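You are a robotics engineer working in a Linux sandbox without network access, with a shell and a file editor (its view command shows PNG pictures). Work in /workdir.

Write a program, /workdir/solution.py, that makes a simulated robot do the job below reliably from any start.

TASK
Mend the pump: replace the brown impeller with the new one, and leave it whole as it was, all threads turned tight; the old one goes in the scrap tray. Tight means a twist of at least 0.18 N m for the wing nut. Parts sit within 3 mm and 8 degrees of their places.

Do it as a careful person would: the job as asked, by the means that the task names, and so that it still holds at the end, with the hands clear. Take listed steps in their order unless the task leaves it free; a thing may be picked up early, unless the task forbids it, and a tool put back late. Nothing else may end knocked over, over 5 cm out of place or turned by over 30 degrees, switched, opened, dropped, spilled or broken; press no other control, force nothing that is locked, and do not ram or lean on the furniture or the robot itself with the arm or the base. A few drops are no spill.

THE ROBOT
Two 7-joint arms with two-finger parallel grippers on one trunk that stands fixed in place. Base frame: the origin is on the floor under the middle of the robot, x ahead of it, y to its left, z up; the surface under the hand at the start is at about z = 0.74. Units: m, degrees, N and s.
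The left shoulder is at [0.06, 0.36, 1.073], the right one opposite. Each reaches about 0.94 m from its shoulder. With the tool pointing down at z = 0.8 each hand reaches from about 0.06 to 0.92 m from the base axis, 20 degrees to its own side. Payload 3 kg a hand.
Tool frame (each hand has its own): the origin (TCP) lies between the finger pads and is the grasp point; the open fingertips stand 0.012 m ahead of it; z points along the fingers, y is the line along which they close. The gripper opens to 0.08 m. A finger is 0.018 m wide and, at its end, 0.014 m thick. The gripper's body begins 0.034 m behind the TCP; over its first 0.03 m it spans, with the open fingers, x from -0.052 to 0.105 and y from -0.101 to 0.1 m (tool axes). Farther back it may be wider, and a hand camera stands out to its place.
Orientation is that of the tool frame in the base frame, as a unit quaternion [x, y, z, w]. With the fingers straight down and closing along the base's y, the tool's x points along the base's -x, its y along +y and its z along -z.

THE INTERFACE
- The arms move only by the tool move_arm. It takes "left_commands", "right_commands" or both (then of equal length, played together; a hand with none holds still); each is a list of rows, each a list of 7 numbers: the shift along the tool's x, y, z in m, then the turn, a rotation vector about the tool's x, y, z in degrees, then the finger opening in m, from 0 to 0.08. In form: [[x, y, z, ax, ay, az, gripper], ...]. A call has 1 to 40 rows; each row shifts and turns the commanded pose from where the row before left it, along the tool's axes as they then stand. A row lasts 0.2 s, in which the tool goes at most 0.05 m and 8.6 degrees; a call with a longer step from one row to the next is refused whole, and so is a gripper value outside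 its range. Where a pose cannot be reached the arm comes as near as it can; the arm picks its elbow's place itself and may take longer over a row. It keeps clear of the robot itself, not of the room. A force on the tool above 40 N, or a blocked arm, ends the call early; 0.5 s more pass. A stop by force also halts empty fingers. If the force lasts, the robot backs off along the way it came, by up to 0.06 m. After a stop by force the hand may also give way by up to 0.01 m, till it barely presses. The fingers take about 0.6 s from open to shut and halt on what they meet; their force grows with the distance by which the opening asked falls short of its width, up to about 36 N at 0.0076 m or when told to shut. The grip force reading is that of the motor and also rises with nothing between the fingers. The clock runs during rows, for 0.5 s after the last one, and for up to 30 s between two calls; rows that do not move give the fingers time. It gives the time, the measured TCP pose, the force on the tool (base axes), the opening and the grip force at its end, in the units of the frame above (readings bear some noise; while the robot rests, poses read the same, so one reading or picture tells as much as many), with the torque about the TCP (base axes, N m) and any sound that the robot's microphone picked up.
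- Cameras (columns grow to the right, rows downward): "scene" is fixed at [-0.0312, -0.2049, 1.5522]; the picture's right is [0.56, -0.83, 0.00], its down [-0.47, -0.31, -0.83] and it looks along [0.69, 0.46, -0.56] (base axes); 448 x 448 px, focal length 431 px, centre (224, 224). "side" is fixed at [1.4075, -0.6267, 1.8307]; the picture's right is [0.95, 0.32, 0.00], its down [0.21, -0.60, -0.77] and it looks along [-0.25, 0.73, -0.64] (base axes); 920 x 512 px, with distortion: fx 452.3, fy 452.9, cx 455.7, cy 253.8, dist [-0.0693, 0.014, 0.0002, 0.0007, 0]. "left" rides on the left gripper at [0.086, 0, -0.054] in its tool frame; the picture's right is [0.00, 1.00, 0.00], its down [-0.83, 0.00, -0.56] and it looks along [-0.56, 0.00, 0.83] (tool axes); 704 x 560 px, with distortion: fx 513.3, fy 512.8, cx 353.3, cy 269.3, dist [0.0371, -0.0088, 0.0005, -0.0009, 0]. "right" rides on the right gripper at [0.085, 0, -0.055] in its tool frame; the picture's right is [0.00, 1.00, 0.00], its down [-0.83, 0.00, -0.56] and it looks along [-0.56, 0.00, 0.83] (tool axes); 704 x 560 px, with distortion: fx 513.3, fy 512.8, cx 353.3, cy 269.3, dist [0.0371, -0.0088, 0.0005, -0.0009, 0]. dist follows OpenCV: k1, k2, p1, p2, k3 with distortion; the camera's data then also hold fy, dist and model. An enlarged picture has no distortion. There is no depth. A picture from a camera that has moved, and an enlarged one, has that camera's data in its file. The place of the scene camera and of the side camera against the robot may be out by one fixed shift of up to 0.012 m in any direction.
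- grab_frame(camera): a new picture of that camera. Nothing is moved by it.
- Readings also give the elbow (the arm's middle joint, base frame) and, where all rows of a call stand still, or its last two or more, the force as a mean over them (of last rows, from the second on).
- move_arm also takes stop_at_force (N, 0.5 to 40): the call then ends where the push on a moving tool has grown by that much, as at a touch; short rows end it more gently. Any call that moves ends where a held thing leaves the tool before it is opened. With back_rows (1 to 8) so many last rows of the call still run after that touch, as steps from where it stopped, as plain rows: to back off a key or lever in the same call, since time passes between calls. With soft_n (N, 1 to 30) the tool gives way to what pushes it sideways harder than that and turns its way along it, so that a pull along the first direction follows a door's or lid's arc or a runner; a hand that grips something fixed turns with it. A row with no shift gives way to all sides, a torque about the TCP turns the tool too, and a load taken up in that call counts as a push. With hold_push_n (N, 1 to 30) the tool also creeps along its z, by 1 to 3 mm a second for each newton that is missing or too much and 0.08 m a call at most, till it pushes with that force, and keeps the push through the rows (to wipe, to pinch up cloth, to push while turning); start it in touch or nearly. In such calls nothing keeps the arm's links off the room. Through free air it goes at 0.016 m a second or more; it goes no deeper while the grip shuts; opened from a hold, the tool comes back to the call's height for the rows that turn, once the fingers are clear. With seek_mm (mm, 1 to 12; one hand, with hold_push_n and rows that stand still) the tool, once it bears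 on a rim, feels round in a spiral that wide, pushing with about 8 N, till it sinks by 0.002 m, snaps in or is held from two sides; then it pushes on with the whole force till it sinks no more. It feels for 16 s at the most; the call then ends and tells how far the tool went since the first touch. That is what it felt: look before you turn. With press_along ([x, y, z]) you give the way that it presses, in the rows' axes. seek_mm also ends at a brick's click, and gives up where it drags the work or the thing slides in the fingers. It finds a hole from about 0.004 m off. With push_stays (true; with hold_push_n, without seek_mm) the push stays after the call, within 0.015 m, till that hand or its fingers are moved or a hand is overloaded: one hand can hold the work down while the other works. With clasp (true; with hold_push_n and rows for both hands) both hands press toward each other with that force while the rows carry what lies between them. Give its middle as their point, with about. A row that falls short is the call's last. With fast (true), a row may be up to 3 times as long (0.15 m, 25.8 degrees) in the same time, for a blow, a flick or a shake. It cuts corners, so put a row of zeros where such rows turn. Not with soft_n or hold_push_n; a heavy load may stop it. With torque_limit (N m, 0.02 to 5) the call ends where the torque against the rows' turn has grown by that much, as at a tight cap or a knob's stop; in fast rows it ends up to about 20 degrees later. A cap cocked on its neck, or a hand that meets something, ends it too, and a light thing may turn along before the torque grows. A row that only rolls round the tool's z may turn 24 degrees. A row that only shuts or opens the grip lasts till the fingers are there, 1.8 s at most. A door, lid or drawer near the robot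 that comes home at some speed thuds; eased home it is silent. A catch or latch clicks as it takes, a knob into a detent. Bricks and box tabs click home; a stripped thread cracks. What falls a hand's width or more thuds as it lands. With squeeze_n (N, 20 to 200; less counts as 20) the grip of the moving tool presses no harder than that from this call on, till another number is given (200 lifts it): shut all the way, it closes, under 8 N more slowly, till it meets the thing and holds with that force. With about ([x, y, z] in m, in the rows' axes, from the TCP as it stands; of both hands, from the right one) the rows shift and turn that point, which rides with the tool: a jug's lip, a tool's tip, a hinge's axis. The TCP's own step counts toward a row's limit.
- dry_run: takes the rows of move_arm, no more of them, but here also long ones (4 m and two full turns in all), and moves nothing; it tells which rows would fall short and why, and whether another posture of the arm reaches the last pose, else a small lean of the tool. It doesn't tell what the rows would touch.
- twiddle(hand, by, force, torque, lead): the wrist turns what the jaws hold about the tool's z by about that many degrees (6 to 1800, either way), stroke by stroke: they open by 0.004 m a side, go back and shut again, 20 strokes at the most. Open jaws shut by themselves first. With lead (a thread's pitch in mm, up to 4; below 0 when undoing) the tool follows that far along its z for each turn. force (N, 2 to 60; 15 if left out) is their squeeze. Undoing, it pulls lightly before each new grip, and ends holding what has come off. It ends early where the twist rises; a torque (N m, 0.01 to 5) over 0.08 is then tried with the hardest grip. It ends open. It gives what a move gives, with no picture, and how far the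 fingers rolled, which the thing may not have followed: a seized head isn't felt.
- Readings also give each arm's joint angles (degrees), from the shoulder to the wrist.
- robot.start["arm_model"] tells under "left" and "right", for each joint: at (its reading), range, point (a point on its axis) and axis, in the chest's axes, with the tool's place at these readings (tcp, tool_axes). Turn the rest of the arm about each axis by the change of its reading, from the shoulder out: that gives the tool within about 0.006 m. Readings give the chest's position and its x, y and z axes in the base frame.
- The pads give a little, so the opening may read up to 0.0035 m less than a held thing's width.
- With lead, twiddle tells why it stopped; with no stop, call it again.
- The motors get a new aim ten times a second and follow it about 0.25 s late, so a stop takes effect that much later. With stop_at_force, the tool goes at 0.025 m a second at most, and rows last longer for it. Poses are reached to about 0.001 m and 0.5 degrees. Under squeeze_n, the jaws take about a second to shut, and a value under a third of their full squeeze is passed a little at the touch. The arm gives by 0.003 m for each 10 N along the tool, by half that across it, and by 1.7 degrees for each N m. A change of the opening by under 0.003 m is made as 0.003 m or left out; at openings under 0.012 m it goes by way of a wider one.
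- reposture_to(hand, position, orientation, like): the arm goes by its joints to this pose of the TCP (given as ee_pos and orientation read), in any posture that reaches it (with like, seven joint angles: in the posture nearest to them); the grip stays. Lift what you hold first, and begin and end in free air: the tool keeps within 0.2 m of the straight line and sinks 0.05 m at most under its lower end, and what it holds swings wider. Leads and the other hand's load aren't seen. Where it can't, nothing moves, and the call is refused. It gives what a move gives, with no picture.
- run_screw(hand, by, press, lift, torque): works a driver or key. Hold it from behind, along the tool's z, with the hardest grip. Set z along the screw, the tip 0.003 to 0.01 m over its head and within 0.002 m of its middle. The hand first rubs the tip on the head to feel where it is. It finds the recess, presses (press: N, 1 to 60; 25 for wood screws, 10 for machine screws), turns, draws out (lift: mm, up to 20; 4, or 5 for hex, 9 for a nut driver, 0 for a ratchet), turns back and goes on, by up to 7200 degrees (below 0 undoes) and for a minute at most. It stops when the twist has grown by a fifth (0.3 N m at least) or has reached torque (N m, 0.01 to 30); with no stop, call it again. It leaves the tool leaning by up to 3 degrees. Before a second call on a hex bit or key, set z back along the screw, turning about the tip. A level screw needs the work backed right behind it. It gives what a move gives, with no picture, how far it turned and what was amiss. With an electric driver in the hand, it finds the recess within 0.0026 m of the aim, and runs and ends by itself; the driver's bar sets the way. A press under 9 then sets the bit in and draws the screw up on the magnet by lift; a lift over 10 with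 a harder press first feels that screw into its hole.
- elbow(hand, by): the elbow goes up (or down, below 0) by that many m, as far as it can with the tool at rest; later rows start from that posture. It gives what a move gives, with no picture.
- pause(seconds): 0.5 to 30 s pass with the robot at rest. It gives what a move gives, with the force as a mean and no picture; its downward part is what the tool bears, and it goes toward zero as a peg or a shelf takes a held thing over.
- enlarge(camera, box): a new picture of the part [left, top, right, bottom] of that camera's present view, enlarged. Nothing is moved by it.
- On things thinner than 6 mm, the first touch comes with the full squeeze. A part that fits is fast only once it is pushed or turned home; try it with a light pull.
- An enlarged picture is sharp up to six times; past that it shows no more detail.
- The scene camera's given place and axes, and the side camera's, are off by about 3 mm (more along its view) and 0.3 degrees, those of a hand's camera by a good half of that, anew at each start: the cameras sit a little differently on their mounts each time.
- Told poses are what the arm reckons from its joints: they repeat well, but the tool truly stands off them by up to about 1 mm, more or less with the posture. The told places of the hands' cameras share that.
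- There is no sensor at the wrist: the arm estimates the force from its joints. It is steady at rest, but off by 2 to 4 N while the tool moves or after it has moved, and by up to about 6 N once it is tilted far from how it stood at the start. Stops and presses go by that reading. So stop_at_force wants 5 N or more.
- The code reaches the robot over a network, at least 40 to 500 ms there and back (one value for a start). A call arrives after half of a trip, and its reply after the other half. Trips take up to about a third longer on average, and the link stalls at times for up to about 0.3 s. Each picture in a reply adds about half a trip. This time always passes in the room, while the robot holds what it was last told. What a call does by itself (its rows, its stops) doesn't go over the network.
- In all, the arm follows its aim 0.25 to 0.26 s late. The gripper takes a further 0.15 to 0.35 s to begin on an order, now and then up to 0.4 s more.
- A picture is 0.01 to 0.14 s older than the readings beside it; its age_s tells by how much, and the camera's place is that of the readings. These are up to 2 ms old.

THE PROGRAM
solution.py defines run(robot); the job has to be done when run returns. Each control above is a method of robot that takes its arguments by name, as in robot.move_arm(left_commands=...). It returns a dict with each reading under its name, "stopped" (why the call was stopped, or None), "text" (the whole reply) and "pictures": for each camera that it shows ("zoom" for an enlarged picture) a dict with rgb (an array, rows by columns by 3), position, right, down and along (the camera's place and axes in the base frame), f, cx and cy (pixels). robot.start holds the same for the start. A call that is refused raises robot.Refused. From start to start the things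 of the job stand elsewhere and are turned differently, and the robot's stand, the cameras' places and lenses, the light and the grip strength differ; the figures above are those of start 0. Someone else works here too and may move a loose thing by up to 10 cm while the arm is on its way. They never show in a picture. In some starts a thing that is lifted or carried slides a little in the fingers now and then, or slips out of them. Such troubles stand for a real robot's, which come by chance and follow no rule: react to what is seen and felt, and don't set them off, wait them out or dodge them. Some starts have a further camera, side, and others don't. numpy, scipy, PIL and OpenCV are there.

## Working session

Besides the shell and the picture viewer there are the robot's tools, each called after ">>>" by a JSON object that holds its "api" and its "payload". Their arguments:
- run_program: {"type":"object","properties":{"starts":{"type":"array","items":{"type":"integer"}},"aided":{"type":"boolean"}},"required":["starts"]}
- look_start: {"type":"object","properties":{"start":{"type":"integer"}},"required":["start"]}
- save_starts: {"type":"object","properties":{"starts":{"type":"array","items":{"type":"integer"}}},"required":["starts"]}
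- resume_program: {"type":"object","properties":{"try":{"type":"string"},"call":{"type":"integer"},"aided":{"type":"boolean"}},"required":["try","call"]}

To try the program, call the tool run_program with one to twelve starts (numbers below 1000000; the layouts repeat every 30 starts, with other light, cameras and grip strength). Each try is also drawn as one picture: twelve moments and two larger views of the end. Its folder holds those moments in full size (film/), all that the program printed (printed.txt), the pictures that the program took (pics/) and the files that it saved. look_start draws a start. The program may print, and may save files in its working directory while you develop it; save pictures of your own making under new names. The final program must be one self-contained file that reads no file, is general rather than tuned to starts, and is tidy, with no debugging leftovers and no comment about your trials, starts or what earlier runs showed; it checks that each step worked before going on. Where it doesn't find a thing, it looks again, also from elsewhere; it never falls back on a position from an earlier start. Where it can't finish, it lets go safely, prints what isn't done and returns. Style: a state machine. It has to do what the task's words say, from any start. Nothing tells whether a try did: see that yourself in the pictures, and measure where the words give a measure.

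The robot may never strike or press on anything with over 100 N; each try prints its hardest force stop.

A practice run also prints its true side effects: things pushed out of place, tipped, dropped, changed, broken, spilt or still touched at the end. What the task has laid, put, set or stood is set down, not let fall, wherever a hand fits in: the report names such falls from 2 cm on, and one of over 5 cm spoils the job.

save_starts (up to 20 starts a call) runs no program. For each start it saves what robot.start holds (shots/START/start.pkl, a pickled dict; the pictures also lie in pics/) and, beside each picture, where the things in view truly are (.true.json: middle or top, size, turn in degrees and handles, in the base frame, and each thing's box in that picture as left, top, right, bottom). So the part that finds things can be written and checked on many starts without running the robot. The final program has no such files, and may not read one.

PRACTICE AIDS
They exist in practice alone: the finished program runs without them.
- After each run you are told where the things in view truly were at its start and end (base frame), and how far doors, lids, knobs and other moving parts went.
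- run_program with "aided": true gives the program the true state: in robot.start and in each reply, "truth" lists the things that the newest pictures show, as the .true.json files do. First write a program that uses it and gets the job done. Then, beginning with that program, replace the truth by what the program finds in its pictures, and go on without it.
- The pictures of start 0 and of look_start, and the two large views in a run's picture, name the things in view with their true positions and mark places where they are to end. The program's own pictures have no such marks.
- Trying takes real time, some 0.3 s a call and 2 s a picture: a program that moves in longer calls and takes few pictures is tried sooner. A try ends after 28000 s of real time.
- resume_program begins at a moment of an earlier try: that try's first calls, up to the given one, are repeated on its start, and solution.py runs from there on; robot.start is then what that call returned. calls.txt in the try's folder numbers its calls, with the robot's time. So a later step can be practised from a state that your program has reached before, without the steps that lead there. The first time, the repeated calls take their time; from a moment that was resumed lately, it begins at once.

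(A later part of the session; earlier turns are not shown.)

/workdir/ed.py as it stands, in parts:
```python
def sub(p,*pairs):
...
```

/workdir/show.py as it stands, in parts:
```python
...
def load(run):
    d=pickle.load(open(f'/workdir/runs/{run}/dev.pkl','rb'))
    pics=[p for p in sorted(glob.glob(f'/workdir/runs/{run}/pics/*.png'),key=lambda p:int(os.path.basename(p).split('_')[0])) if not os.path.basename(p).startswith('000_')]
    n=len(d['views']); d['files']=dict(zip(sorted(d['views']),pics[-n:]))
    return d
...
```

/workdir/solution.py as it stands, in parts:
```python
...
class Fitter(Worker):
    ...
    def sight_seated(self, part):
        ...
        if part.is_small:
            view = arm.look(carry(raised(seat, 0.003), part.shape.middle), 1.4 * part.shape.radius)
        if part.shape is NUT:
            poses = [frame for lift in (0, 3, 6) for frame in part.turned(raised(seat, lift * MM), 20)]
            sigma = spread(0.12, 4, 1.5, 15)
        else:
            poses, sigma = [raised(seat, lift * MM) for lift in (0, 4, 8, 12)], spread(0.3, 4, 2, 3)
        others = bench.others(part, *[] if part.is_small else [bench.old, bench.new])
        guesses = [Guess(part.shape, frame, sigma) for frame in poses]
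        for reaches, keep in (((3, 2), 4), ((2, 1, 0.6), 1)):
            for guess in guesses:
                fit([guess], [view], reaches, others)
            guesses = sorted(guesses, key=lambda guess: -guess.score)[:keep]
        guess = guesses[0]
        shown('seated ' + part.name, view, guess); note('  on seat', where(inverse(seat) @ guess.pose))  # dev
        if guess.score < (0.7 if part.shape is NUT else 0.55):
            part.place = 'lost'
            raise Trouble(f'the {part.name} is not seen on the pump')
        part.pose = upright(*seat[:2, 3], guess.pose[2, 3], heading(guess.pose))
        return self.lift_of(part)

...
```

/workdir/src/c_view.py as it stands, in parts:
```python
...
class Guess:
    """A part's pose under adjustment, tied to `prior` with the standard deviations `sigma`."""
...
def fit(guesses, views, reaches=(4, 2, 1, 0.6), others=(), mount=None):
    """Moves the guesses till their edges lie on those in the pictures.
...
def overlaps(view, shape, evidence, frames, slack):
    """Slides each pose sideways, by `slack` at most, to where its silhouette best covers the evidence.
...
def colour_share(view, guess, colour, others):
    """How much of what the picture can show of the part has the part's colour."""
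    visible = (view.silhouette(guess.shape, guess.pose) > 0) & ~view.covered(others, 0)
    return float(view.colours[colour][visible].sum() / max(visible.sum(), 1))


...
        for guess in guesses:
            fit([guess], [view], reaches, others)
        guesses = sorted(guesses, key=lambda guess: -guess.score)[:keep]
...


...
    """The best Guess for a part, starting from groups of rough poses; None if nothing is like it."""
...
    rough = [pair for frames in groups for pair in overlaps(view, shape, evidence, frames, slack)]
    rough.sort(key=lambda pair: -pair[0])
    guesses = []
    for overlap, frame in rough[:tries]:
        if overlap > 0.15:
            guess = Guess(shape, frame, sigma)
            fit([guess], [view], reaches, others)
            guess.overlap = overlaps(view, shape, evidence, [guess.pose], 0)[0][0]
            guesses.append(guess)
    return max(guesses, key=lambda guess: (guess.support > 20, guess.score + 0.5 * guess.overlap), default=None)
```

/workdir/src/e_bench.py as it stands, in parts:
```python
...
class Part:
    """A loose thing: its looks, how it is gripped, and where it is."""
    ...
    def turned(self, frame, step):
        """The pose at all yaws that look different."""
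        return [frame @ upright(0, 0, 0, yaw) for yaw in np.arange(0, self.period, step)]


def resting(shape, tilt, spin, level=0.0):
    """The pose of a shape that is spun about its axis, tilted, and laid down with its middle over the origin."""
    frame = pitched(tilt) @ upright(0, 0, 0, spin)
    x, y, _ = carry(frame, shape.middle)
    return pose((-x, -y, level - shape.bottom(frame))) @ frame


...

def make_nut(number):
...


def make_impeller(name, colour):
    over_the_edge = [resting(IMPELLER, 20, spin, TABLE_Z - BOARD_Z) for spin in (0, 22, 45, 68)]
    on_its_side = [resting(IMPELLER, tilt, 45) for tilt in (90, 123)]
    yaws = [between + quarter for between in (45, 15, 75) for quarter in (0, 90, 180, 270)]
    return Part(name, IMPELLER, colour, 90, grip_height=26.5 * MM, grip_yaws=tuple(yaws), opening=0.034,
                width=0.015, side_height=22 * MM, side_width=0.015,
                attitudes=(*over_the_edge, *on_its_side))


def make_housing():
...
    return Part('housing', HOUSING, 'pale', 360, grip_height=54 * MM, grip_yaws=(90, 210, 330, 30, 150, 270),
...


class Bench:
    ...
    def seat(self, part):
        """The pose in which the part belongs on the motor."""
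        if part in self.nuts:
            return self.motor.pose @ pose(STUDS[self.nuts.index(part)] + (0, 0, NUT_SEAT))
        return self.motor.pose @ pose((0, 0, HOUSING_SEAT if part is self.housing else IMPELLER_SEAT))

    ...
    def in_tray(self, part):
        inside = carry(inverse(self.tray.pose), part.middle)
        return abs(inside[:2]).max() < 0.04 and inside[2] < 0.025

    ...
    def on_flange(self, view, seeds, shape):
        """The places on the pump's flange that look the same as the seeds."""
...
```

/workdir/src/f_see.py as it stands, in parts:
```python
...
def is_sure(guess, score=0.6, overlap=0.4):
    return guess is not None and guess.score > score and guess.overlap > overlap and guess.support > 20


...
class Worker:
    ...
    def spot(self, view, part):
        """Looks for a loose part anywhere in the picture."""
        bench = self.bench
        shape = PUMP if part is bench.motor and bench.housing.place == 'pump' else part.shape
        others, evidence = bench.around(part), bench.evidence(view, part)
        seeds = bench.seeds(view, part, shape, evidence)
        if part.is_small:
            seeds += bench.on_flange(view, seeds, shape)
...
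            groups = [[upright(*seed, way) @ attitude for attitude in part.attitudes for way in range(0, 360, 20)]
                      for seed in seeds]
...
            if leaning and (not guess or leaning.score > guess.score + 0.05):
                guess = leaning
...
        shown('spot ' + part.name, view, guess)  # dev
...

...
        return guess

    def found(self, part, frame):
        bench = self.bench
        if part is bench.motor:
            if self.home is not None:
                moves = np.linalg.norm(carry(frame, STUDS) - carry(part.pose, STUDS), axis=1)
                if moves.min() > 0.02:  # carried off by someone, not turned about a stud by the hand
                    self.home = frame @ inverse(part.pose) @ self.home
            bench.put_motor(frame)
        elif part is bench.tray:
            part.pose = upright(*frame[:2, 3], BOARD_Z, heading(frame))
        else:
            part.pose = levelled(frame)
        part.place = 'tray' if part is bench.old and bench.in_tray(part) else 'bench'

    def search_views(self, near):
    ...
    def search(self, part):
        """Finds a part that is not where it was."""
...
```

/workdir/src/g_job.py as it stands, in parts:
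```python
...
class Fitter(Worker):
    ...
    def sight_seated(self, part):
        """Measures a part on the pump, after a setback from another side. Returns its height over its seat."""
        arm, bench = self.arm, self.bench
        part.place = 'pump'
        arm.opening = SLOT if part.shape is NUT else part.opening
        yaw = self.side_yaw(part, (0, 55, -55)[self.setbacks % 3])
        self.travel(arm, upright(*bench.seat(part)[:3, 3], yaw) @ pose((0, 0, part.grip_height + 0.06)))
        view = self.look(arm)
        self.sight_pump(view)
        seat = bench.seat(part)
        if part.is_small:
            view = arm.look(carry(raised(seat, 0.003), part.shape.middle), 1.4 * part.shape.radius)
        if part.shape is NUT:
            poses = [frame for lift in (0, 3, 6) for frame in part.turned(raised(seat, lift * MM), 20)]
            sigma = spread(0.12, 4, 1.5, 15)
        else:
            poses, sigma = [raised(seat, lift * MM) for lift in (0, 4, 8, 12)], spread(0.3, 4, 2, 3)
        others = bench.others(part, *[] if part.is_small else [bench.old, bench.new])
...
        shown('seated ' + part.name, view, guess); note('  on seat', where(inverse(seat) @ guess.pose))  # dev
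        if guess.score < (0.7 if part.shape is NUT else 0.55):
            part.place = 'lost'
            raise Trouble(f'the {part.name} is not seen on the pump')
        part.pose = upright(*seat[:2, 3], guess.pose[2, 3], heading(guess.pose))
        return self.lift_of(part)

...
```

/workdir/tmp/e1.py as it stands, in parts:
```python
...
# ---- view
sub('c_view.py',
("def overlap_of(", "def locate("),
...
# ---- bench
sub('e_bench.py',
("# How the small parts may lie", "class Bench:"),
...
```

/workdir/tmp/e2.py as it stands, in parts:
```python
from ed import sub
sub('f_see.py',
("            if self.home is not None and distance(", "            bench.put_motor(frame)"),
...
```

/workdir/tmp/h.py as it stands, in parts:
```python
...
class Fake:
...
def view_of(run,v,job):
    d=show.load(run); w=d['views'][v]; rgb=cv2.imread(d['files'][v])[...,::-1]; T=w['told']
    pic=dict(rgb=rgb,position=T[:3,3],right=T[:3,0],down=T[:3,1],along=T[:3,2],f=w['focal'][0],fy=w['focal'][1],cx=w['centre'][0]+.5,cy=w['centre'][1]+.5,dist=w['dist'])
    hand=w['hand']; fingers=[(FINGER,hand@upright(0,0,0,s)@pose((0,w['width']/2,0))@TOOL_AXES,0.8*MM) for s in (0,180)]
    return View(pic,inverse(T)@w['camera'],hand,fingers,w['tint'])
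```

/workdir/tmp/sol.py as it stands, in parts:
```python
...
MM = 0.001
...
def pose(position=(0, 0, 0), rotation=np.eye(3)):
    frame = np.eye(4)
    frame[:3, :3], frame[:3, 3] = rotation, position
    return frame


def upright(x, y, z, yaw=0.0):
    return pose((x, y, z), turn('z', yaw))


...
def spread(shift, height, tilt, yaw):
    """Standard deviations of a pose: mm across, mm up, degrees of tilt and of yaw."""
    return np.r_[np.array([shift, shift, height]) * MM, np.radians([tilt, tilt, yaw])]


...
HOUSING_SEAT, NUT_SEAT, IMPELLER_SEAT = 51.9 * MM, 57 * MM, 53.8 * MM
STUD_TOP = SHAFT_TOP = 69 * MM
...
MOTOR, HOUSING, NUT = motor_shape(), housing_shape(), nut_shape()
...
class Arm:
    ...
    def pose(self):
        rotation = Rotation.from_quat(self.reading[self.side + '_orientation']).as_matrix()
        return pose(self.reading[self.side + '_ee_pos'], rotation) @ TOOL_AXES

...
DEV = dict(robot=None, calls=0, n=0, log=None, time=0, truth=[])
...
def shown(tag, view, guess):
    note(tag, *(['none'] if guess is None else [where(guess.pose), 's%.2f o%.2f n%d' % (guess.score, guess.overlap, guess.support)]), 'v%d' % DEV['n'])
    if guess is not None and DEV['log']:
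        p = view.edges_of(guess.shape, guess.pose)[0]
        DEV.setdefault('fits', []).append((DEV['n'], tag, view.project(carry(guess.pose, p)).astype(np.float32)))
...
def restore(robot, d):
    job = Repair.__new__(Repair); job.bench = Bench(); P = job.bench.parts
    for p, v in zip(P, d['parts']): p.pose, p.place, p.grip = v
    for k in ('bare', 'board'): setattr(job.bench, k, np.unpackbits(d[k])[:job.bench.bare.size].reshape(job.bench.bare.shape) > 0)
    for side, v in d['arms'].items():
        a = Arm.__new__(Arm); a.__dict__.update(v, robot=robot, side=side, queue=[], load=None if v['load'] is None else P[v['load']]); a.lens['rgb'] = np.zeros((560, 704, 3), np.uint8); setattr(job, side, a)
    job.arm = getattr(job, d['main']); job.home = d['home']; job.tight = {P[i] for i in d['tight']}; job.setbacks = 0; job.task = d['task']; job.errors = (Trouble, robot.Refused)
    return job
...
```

View /workdir/tmp/m.png

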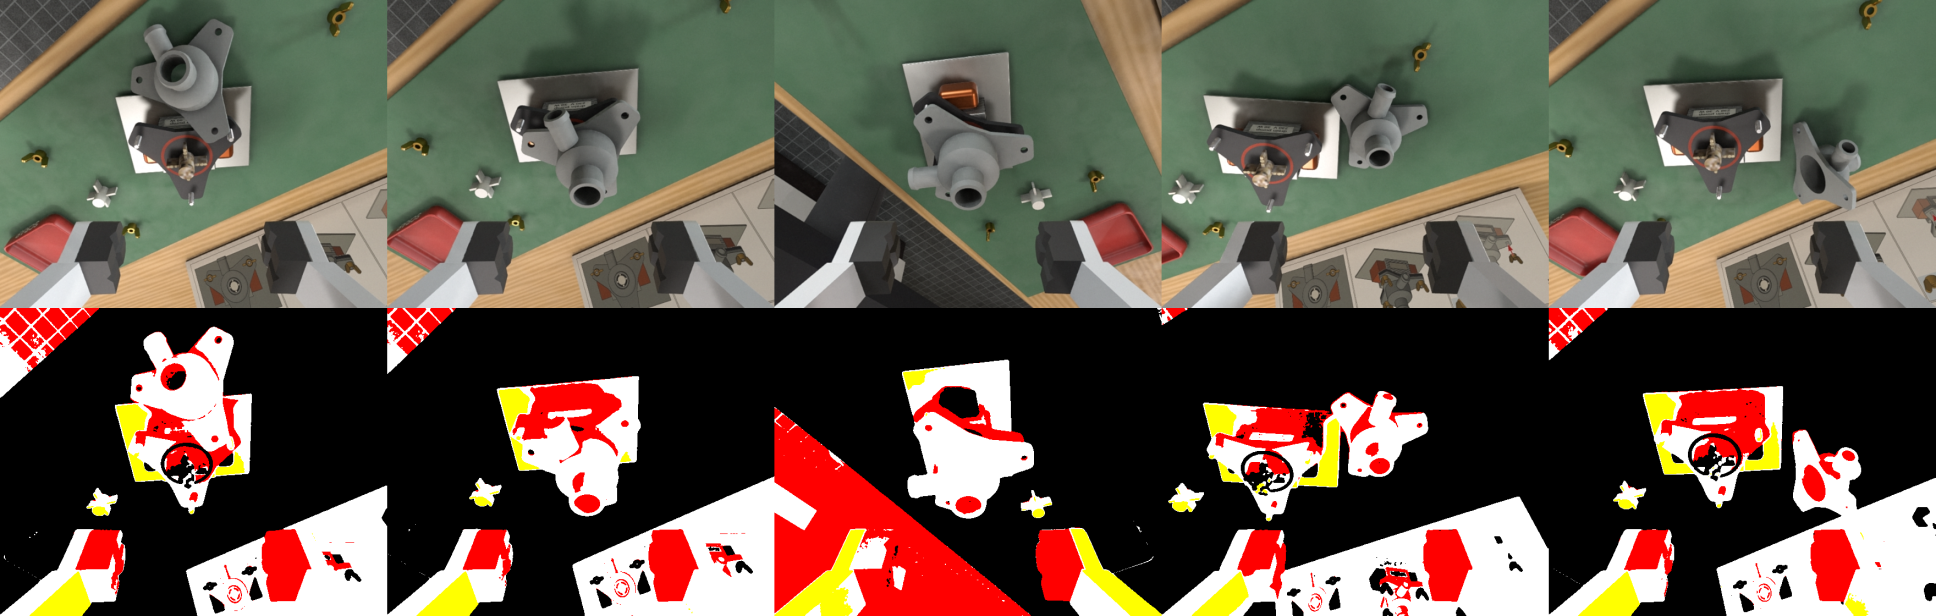

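```bash
cd /workdir && python3 - <<'EOF'
import sys; sys.path.insert(0,'/workdir')
from ed import sub
sub('e_bench.py',
("def make_nut(number):","def make_impeller"),
'''def make_nut(number):
    fallen = [resting(NUT, *angles) for angles in ((97, 75), (97, 105), (130, 75), (49, 0), (74, 0))]
    return Part(f'wing nut {number}', NUT, 'brass', 180, grip_height=25 * MM, grip_yaws=(0, 180), opening=0.014,
                width=0.0026, side_height=16.5 * MM, side_width=0.0275, attitudes=tuple(fallen))


''',
"""    return Part('housing', HOUSING, 'pale', 360, grip_height=54 * MM, grip_yaws=(90, 210, 330, 30, 150, 270),
                opening=0.048, width=0.028)
""","""    propped_up = product((20, 40, 60), range(0, 360, 20))
    fallen = ((0, 0), (115, -151), (115, -29), (131, 34), (131, -90), (131, 137), (143, 80), (90, 90), (180, 0))
    return Part('housing', HOUSING, 'pale', 360, grip_height=54 * MM, grip_yaws=(90, 210, 330, 30, 150, 270),
                opening=0.048, width=0.028,
                attitudes=tuple(resting(HOUSING, *angles) for angles in (*propped_up, *fallen)))
""")
sub('c_view.py',
("def locate(view",None),
'''def best_fit(view, shape, frames, sigma, rounds, others):
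    """The best Guess out of many starting poses. Each round has its reaches and the number of guesses that go on."""
    guesses = [Guess(shape, frame, sigma) for frame in frames]
    for reaches, keep in rounds:
        for guess in guesses:
            fit([guess], [view], reaches, others)
        guesses = sorted(guesses, key=lambda guess: -guess.score)[:keep]
    return guesses[0]


def locate(view, shape, evidence, groups, sigma, others=(), tries=3):
    """The best Guess for a part, starting from groups of rough poses; None if nothing is like it."""
    slack, reaches = (0.05, (8, 5, 3, 2, 1)) if shape.radius > 0.05 else (0.012, (3, 2, 1, 0.6))
    rough = [pair for frames in groups for pair in overlaps(view, shape, evidence, frames, slack)]
    rough.sort(key=lambda pair: -pair[0])
    guesses = []
    for overlap, frame in rough[:tries]:
        if overlap > 0.15:
            guess = Guess(shape, frame, sigma)
            fit([guess], [view], reaches, others)
            guess.overlap = overlaps(view, shape, evidence, [guess.pose], 0)[0][0]
            guesses.append(guess)
    return max(guesses, key=lambda guess: (guess.support > 20, guess.score + 0.5 * guess.overlap), default=None)
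''')
sub('f_see.py',
("        if part.is_small:\n            seeds += bench.on_flange","    def found(self"),
'''        if part.is_small:
            seeds += bench.on_flange(view, seeds, shape)
        step, sigma, tries = (15, spread(10, 2, 1, 15), 3) if part.is_small else (8, spread(20, 2, 0.3, 10), 6)
        guess = locate(view, shape, evidence, [part.turned(pose(seed), step) for seed in seeds], sigma, others, tries)
        if part.attitudes and not is_sure(guess, 0.8 if part.is_small else 0.68):
            groups = [[upright(*seed, way) @ attitude for attitude in part.attitudes for way in range(0, 360, 20)]
                      for seed in seeds]
            leaning = locate(view, shape, evidence, groups, spread(10, 6, 12, 15), others, 3 * tries + 1)
            if leaning and (not guess or leaning.score > guess.score + 0.05):
                guess = leaning
        if part is bench.housing and not is_sure(guess, 0.55, 0.25):
            guess = self.spot_on_studs(view)
        shown('spot ' + part.name, view, guess)  # dev
        return guess if is_sure(guess, 0.45 if part is bench.tray else 0.5, 0.25 if part.attitudes else 0.35) else None

    def spot_on_studs(self, view):
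        """Looks for the housing on top of the motor, where its colour doesn't tell it apart."""
        housing, offsets = self.bench.housing, (-0.01, 0, 0.01)
        frames = [self.bench.seat(housing) @ upright(x, y, z, yaw)
                  for x, y, z, yaw in product(offsets, offsets, (0.004, STUD_TOP - HOUSING_SEAT), (-15, 0, 15))]
        guess = best_fit(view, HOUSING, frames, spread(10, 10, 6, 15), (((8, 5, 3), 5), ((3, 2, 1), 1)), ())
        guess.overlap = colour_share(view, guess, housing.colour, ())
        return guess

''',
"""        part.place = 'tray' if part is bench.old and bench.in_tray(part) else 'bench'
""","""        part.place = 'tray' if part is bench.old and bench.in_tray(part) else 'bench'
""")
sub('g_job.py',
"""        guesses = [Guess(part.shape, frame, sigma) for frame in poses]
        for reaches, keep in (((3, 2), 4), ((2, 1, 0.6), 1)):
            for guess in guesses:
                fit([guess], [view], reaches, others)
            guesses = sorted(guesses, key=lambda guess: -guess.score)[:keep]
        guess = guesses[0]
""","""        guess = best_fit(view, part.shape, poses, sigma, (((3, 2), 4), ((2, 1, 0.6), 1)), others)
""")
EOF
cat > tmp/t17.py <<'EOF'
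exec(open('/workdir/tmp/h.py').read())
import time,re
for run in ('029','030','031','032','033','034'):
    run+='_start0'; d=pickle.load(open(f'/workdir/runs/{run}/dev.pkl','rb'))
    for l in open(f'/workdir/runs/{run}/log.txt'):
        if 'TRUTH' in l:
            k=int(re.search(r'#(\d+)',l).group(1)); v=int(l.split('v')[-1]); print(run,l.strip())
            job=restore(Fake(0),d['ckpt'][k][1])
            for w in (v-2,v-1,v):
                t=time.time(); view=view_of(run,w,job); DEV['n']=w; g=job.spot(view,job.bench.housing); print('      ',g is not None,round(time.time()-t,1))
EOF
timeout 570 python3 tmp/t17.py | paste -s -d' \n' | cut -c1-260 | sed 's/  */ /g' | tr -s ' ' | sed 's/0 #0 spot housing/\n   /g'
```

```text
029_start0 473 #276 TRUTH [([0.565, 0.159, 0.832], -120.0, 0)] v4 
    (562.4 161.0 801.5) y-120.3 t0.2 s0.81 o1.00 n280 v2
 True 3.5 
    (562.7 161.3 801.6) y-120.3 t0.1 s0.75 o1.00 n267 v3
 True 4.5 
    (562.1 160.3 801.8) y-120.3 t0.0 s0.78 o1.00 n280 v4
 True 4.7 029_start0 504 #295 TRUTH [([0.569, 0.156, 0.849], -118.0, 0)] v9
 
    (566.5 157.8 818.6) y-118.2 t0.1 s0.81 o1.00 n276 v7 True 3.4
 
    (566.9 158.3 818.6) y-118.2 t0.2 s0.78 o1.00 n270 v8 True 5.3
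 
    (566.8 157.5 818.5) y-118.3 t0.1 s0.80 o0.99 n285 v9 True 5.7
030_start0 474 #277 TRUTH [([0.565, 0.287, 0.78], -119.0, 0)] v4 
    (562.3 288.6 749.5) y-119.6 t0.0 s0.74 o0.88 n268 v2
 True 0.4 
    (562.5 288.8 749.2) y-119.6 t0.0 s0.74 o0.87 n266 v3
 True 0.5 
    (562.3 287.5 750.1) y-119.7 t0.1 s0.80 o0.90 n290 v4
 True 0.5 030_start0 503 #296 TRUTH [([0.575, 0.172, 0.848], -105.0, 2)] v9
 
    (571.7 173.5 817.1) y-105.4 t2.0 s0.79 o1.00 n274 v7 True 3.9
 
    (572.2 174.0 817.4) y-105.4 t1.8 s0.81 o0.99 n274 v8 True 5.3
 
    (572.1 173.3 817.2) y-105.4 t1.8 s0.80 o0.99 n294 v9 True 5.3
030_start0 527 #312 TRUTH [([0.492, 0.21, 0.802], -96.0, 35)] v14 
    (506.5 207.5 775.4) y-94.5 t34.8 s0.80 o0.55 n319 v12
 True 2.8 
    (507.2 207.6 774.8) y-94.7 t35.1 s0.79 o0.61 n236 v13
 True 4.3 
    (506.9 206.7 774.8) y-94.5 t34.9 s0.77 o0.72 n259 v14
 True 4.1 031_start0 474 #276 TRUTH [([0.601, 0.273, 0.783], -134.0, 4)] v4
 
    (596.4 274.5 752.1) y-134.0 t4.3 s0.78 o0.89 n295 v2 True 2.6
 
    (597.1 274.9 752.2) y-134.1 t4.3 s0.74 o0.83 n279 v3 True 4.0
 
    (596.7 273.6 752.6) y-134.2 t4.3 s0.76 o0.87 n263 v4 True 3.9
032_start0 474 #276 TRUTH [([0.641, 0.284, 0.774], 1.0, 116)] v4 
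    (620.0 267.8 787.7) y-111.5 t115.7 s0.79 o0.95 n198 v2
 True 2.4 
    (620.6 268.1 788.0) y-111.7 t115.5 s0.76 o0.92 n209 v3
 True 3.4 
    (619.9 266.7 788.7) y-111.3 t115.8 s0.77 o0.94 n171 v4
 True 3.6 033_start0 473 #276 TRUTH [([0.678, 0.25, 0.774], 15.0, 116)] v4
 
    (662.4 227.8 787.3) y-96.8 t115.6 s0.82 o0.82 n206 v2 True 2.5
 
    (662.1 228.1 788.2) y-96.9 t115.5 s0.80 o0.80 n195 v3 True 3.6
 
    (662.3 227.8 787.4) y-97.1 t116.7 s0.78 o0.87 n183 v4 True 3.8
034_start0 474 #276 TRUTH [([0.656, 0.3, 0.782], 29.0, 130)] v4 
    (637.8 316.4 798.7) y94.9 t130.7 s0.67 o0.92 n149 v2
 True 2.8 
    (637.2 316.6 799.7) y95.2 t130.0 s0.89 o0.53 n113 v3
 True 3.8 
    (637.1 315.7 799.4) y94.0 t130.0 s0.73 o0.86 n163 v4
 True 4.1
```

```bash
cd /workdir && wc -l src/*.py && cat src/a_geom.py src/b_parts.py
```

```text
   195 src/a_geom.py
    80 src/b_parts.py
   289 src/c_view.py
   254 src/d_arm.py
   221 src/e_bench.py
   539 src/f_see.py
   655 src/g_job.py
    66 src/z_dev.py
  2299 total
import copy
from contextlib import suppress
from dataclasses import dataclass
from functools import cached_property
from itertools import product

import cv2
import numpy as np
from scipy.spatial.transform import Rotation

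MM = 0.001
PIXEL_MIDDLE = 0.5     # a pixel's middle in the coordinates of the cameras' data
CLEAR_STEP = 0.010     # a change of tone per pixel that counts as an edge
EDGE_DOUBT = 2.0       # doubt in an edge point, as a multiple of the matching blur


# ---------------------------------------------------------------- poses

def unit(v):
    return v / np.maximum(np.linalg.norm(v, axis=-1, keepdims=True), 1e-12)


def turn(axis, degrees):
    return Rotation.from_euler(axis, degrees, degrees=True).as_matrix()


def pose(position=(0, 0, 0), rotation=np.eye(3)):
    frame = np.eye(4)
    frame[:3, :3], frame[:3, 3] = rotation, position
    return frame


def upright(x, y, z, yaw=0.0):
    return pose((x, y, z), turn('z', yaw))


def pitched(degrees):
    return pose(rotation=turn('y', degrees))


def bearing(vector):
    return float(np.degrees(np.arctan2(vector[1], vector[0])))


def carry(frame, points):
    return np.asarray(points) @ frame[:3, :3].T + frame[:3, 3]


def inverse(frame):
    return pose(-frame[:3, 3] @ frame[:3, :3], frame[:3, :3].T)


def raised(frame, height):
    return pose((0, 0, height)) @ frame


def nudged(frame, step):
    """The frame shifted by step[:3] and turned about its own origin by step[3:]."""
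    return pose(frame[:3, 3] + step[:3], Rotation.from_rotvec(step[3:]).as_matrix() @ frame[:3, :3])


def gap(frame, other):
    """The step that takes `other` to `frame`."""
    twist = Rotation.from_matrix(frame[:3, :3] @ other[:3, :3].T).as_rotvec()
    return np.r_[frame[:3, 3] - other[:3, 3], twist]


def distance(frame, other):
    return float(np.linalg.norm(frame[:3, 3] - other[:3, 3]))


def heading(frame):
    return float(np.degrees(np.arctan2(frame[1, 0] - frame[0, 1], frame[0, 0] + frame[1, 1])))


def lean(frame):
    return float(np.degrees(np.arccos(np.clip(frame[2, 2], -1, 1))))


def wrap(degrees, period=360.0):
    return (degrees + period / 2) % period - period / 2


def spread(shift, height, tilt, yaw):
    """Standard deviations of a pose: mm across, mm up, degrees of tilt and of yaw."""
    return np.r_[np.array([shift, shift, height]) * MM, np.radians([tilt, tilt, yaw])]


# ---------------------------------------------------------------- shapes

def circle(radius, z, count=32):
    angles = np.arange(count) * 2 * np.pi / count
    return np.c_[radius * np.cos(angles), radius * np.sin(angles), np.full(count, float(z))]


def box(x0, x1, y0, y1):
    return [(x0, y0), (x1, y0), (x1, y1), (x0, y1)]


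class Shape:
    """A part as the camera sees it: points on its edges and the convex bodies that hide them.

    Sizes are given in mm, outlines counter-clockwise.
    """

    def __init__(self, spacing):
        self.spacing = spacing * MM
        self.rows = np.zeros((0, 13))
        self.bodies = []

    def add_edges(self, starts, ends, normals_a, normals_b):
        starts, ends, normals_a, normals_b = (
            v.reshape(-1, 3) for v in np.broadcast_arrays(starts, ends, normals_a, normals_b))
        lengths = np.linalg.norm(ends - starts, axis=1) / self.spacing
        counts = np.maximum(1, np.floor(lengths + 0.37)).astype(int)
        of = np.repeat(np.arange(len(counts)), counts)
        share = (np.concatenate([np.arange(n) for n in counts]) + 0.5) / counts[of]
        points = starts[of] + share[:, None] * (ends - starts)[of]
        rows = np.c_[points, unit(ends - starts)[of], normals_a[of], normals_b[of], (lengths / counts)[of]]
        self.rows = np.vstack([self.rows, rows])

    def loft(self, rings, frame=np.eye(4), edges=True, opaque=True):
        rings = carry(frame, np.asarray(rings, float) * MM)
        onward = np.roll(rings, -1, axis=1)
        around, along = onward - rings, np.diff(rings + onward, axis=0)
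        sides = unit(np.cross(around[:-1] + around[1:], along))
        axis = unit(np.cross(rings[0], onward[0]).sum(0))
        cap = np.broadcast_to(axis, (1,) + rings.shape[1:])
        faces = np.concatenate([-cap, sides, cap])
        if edges:
            self.add_edges(rings, onward, faces[:-1], faces[1:])
            self.add_edges(rings[:-1], rings[1:], np.roll(sides, 1, axis=1), sides)
        if opaque:
            for k, normals in enumerate(sides):
                self.bodies.append((rings[k:k + 2].reshape(-1, 3), np.vstack([normals, axis, -axis])))
        return self

    def join(self, other, frame):
        turned = other.rows[:, 3:12].reshape(-1, 3) @ frame[:3, :3].T
        rows = np.c_[carry(frame, other.rows[:, :3]), turned.reshape(-1, 9), other.rows[:, 12]]
        self.rows = np.vstack([self.rows, rows])
        self.bodies += [(carry(frame, corners), normals @ frame[:3, :3].T) for corners, normals in other.bodies]
        return self

    @property
    def points(self):
        return self.rows[:, :3]

    @cached_property
    def middle(self):
        return (self.points.min(0) + self.points.max(0)) / 2 * [0, 0, 1]

    @cached_property
    def radius(self):
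        return float(np.linalg.norm(self.points - self.middle, axis=1).max())

    def bottom(self, frame):
        return float(carry(frame, self.points)[:, 2].min())

    def top(self, frame):
        return float(carry(frame, self.points)[:, 2].max())

    def lathe(self, profile, frame=np.eye(4), count=32, **kinds):
        return self.loft([circle(r, z, count) for r, z in profile], frame, **kinds)

    def prism(self, outline, low, high, frame=np.eye(4), **kinds):
        return self.loft([np.c_[outline, np.full(len(outline), z)] for z in (low, high)], frame, **kinds)

    def mark(self, loop, frame=np.eye(4)):
        """A closed line on a face that looks along the frame's z."""
        loop = carry(frame, np.asarray(loop) * MM)
        self.add_edges(loop, np.roll(loop, -1, axis=0), frame[:3, 2], np.zeros(3))
        return self

    def outline(self, eye):
        """Points, tangents and weights of the edges that face `eye` (own frame)."""
        points, a, b = self.rows[:, :3], self.rows[:, 6:9], self.rows[:, 9:12]
        sight = unit(eye - points)
        front_a, front_b = (a * sight).sum(1) > 0, (b * sight).sum(1) > 0
        rim = front_a != front_b
        crease = front_a & front_b & ((a * b).sum(1) < 0.8)
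        rows = self.rows[rim | crease]
        return rows[:, :3], rows[:, 3:6], rows[:, 12] * np.where(rim, 1.0, 0.5)[rim | crease]

    def hides(self, eye, points, grow=-0.2 * MM):
        """Which of the points lie behind or in the part, seen from `eye` (own frame)."""
        hidden = np.zeros(len(points), bool)
        for corners, normals in self.bodies:
            outside = points @ normals.T - (corners @ normals.T).max(0) - grow
            rate = (eye - points) @ normals.T + 1e-15
            cut = -outside / rate
            enter = np.where(rate < 0, cut, 0).max(1)
            leave = np.where(rate > 0, cut, 1).min(1)
            hidden |= np.maximum(enter, 0) < leave
        return hidden


# ---------------------------------------------------------------- the parts of the pump
# The motor's frame has its origin on the shaft's axis at the foot of the base plate, and its y
# towards the single stud. Every other part has its origin in the middle of its underside.

STUDS = [54 * np.array([np.cos(a), np.sin(a), 0]) * MM for a in np.radians([90, 212, 328])]
HOUSING_SEAT, NUT_SEAT, IMPELLER_SEAT = 51.9 * MM, 57 * MM, 53.8 * MM
STUD_TOP = SHAFT_TOP = 69 * MM
THREAD_LENGTH, THREAD_PITCH = 6 * MM, 1 * MM


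def add_flange(shape, low, high):
    half = [(22.25, 24.4), (12.9, 60.2), (9.2, 62.8)]
    ear = np.array(half + [(-x, y) for x, y in half[::-1]])
    ears = [ear @ turn('z', angle)[:2, :2].T for angle in (0, 122, 238)]
    shape.prism(np.vstack(ears), low, high, opaque=False)
    for piece in ears + [np.vstack([ear[[0, -1]] for ear in ears])]:
        shape.prism(piece, low, high, edges=False)


STUD_PROFILE = [(3, 51.85), (3, 67.5), (2.03, 69)]


def add_motor_body(shape, **kinds):
    return shape.prism(box(-32, 32, -30, 30), 5, 45, **kinds).prism(box(-50, 50, -18, 18), 5, 38, **kinds)


def motor_shape():
    shape = add_motor_body(Shape(2.5).prism(box(-74.9, 74.9, -54.8, 54.8), 0, 5), edges=False)
    add_flange(shape, 45.1, 51.85)
    for stud in STUDS:
        shape.lathe(STUD_PROFILE, pose(stud), count=20)
    shape.mark(circle(24.4, 51.85, 48)).mark(circle(27.6, 51.85, 48)).lathe([(7, 51.85), (7, 53.4)])
    return shape.loft([np.c_[box(-r, r, -r, r), [z] * 4] for r, z in ((3, 53.4), (3, 67.3), (2, 68.8))])


def housing_shape():
    shape = Shape(2.5)
    add_flange(shape, 0, 5.1)
    shape.lathe([(28.05, 5.1), (28.05, 30.25), (14, 38.25), (14, 55.7), (15.18, 56.15), (14, 61.35)], count=48)
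    shape.mark(circle(10.77, 61.35))
    for stud in STUDS:
        shape.mark(circle(3.6, 5.1, 16), pose(stud))
    outlet = pose(np.array([8, 0, 18.25]) * MM, turn('x', 90))
    return shape.lathe([(10.05, 25), (10.05, 51.5), (11.3, 52), (10, 57.1)], outlet).mark(circle(6.8, 57.1), outlet)


def nut_shape():
    shape = Shape(0.8).lathe([(7, 0), (5.8, 10)]).mark(circle(3.33, 10))
    wing = [(5, 2), (9.56, 3.55), (11.13, 4.75), (14.68, 17.25), (14.55, 18.65), (13.53, 19.95),
            (11.55, 20.55), (9.74, 20.4), (8.47, 19.4), (4.6, 9.65)]
    for side in (0, 180):
        shape.prism(wing, -1.45, 1.45, pose(rotation=turn('z', side) @ turn('x', 90)))
    return shape


def impeller_shape():
    shape = Shape(1.2).lathe([(8, 0), (8, 25)])
    for side in (0, 90):
        shape.prism(box(-20.95, 20.95, -1.49, 1.49), 0.15, 12.85, upright(0, 0, 0, side))
    return shape


def tray_shape():
    angles = np.radians(np.arange(0, 91, 22.5))
    corner = 45 + 10 * np.c_[np.cos(angles), np.sin(angles)]
    outline = np.vstack([corner @ turn('z', side)[:2, :2].T for side in (0, 90, 180, 270)])
    return Shape(4).prism(outline, 2, 21)


def finger_shape():
    shape = Shape(3).prism(box(-9, 9, 0, 14.5), -7.5, 7.5).prism(box(-5, 5, 0, 14), 7, 12)
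    return shape.loft([np.c_[box(-12, 12, 22, 44), [-34] * 4], np.c_[box(-10, 10, 8, 17), [-6.5] * 4]])


MOTOR, HOUSING, NUT = motor_shape(), housing_shape(), nut_shape()
IMPELLER, TRAY, FINGER = impeller_shape(), tray_shape(), finger_shape()
PUMP = motor_shape().join(HOUSING, pose((0, 0, HOUSING_SEAT)))
STUD, MOTOR_BODY = Shape(0.8).lathe(STUD_PROFILE, count=20), add_motor_body(Shape(2.5))
```

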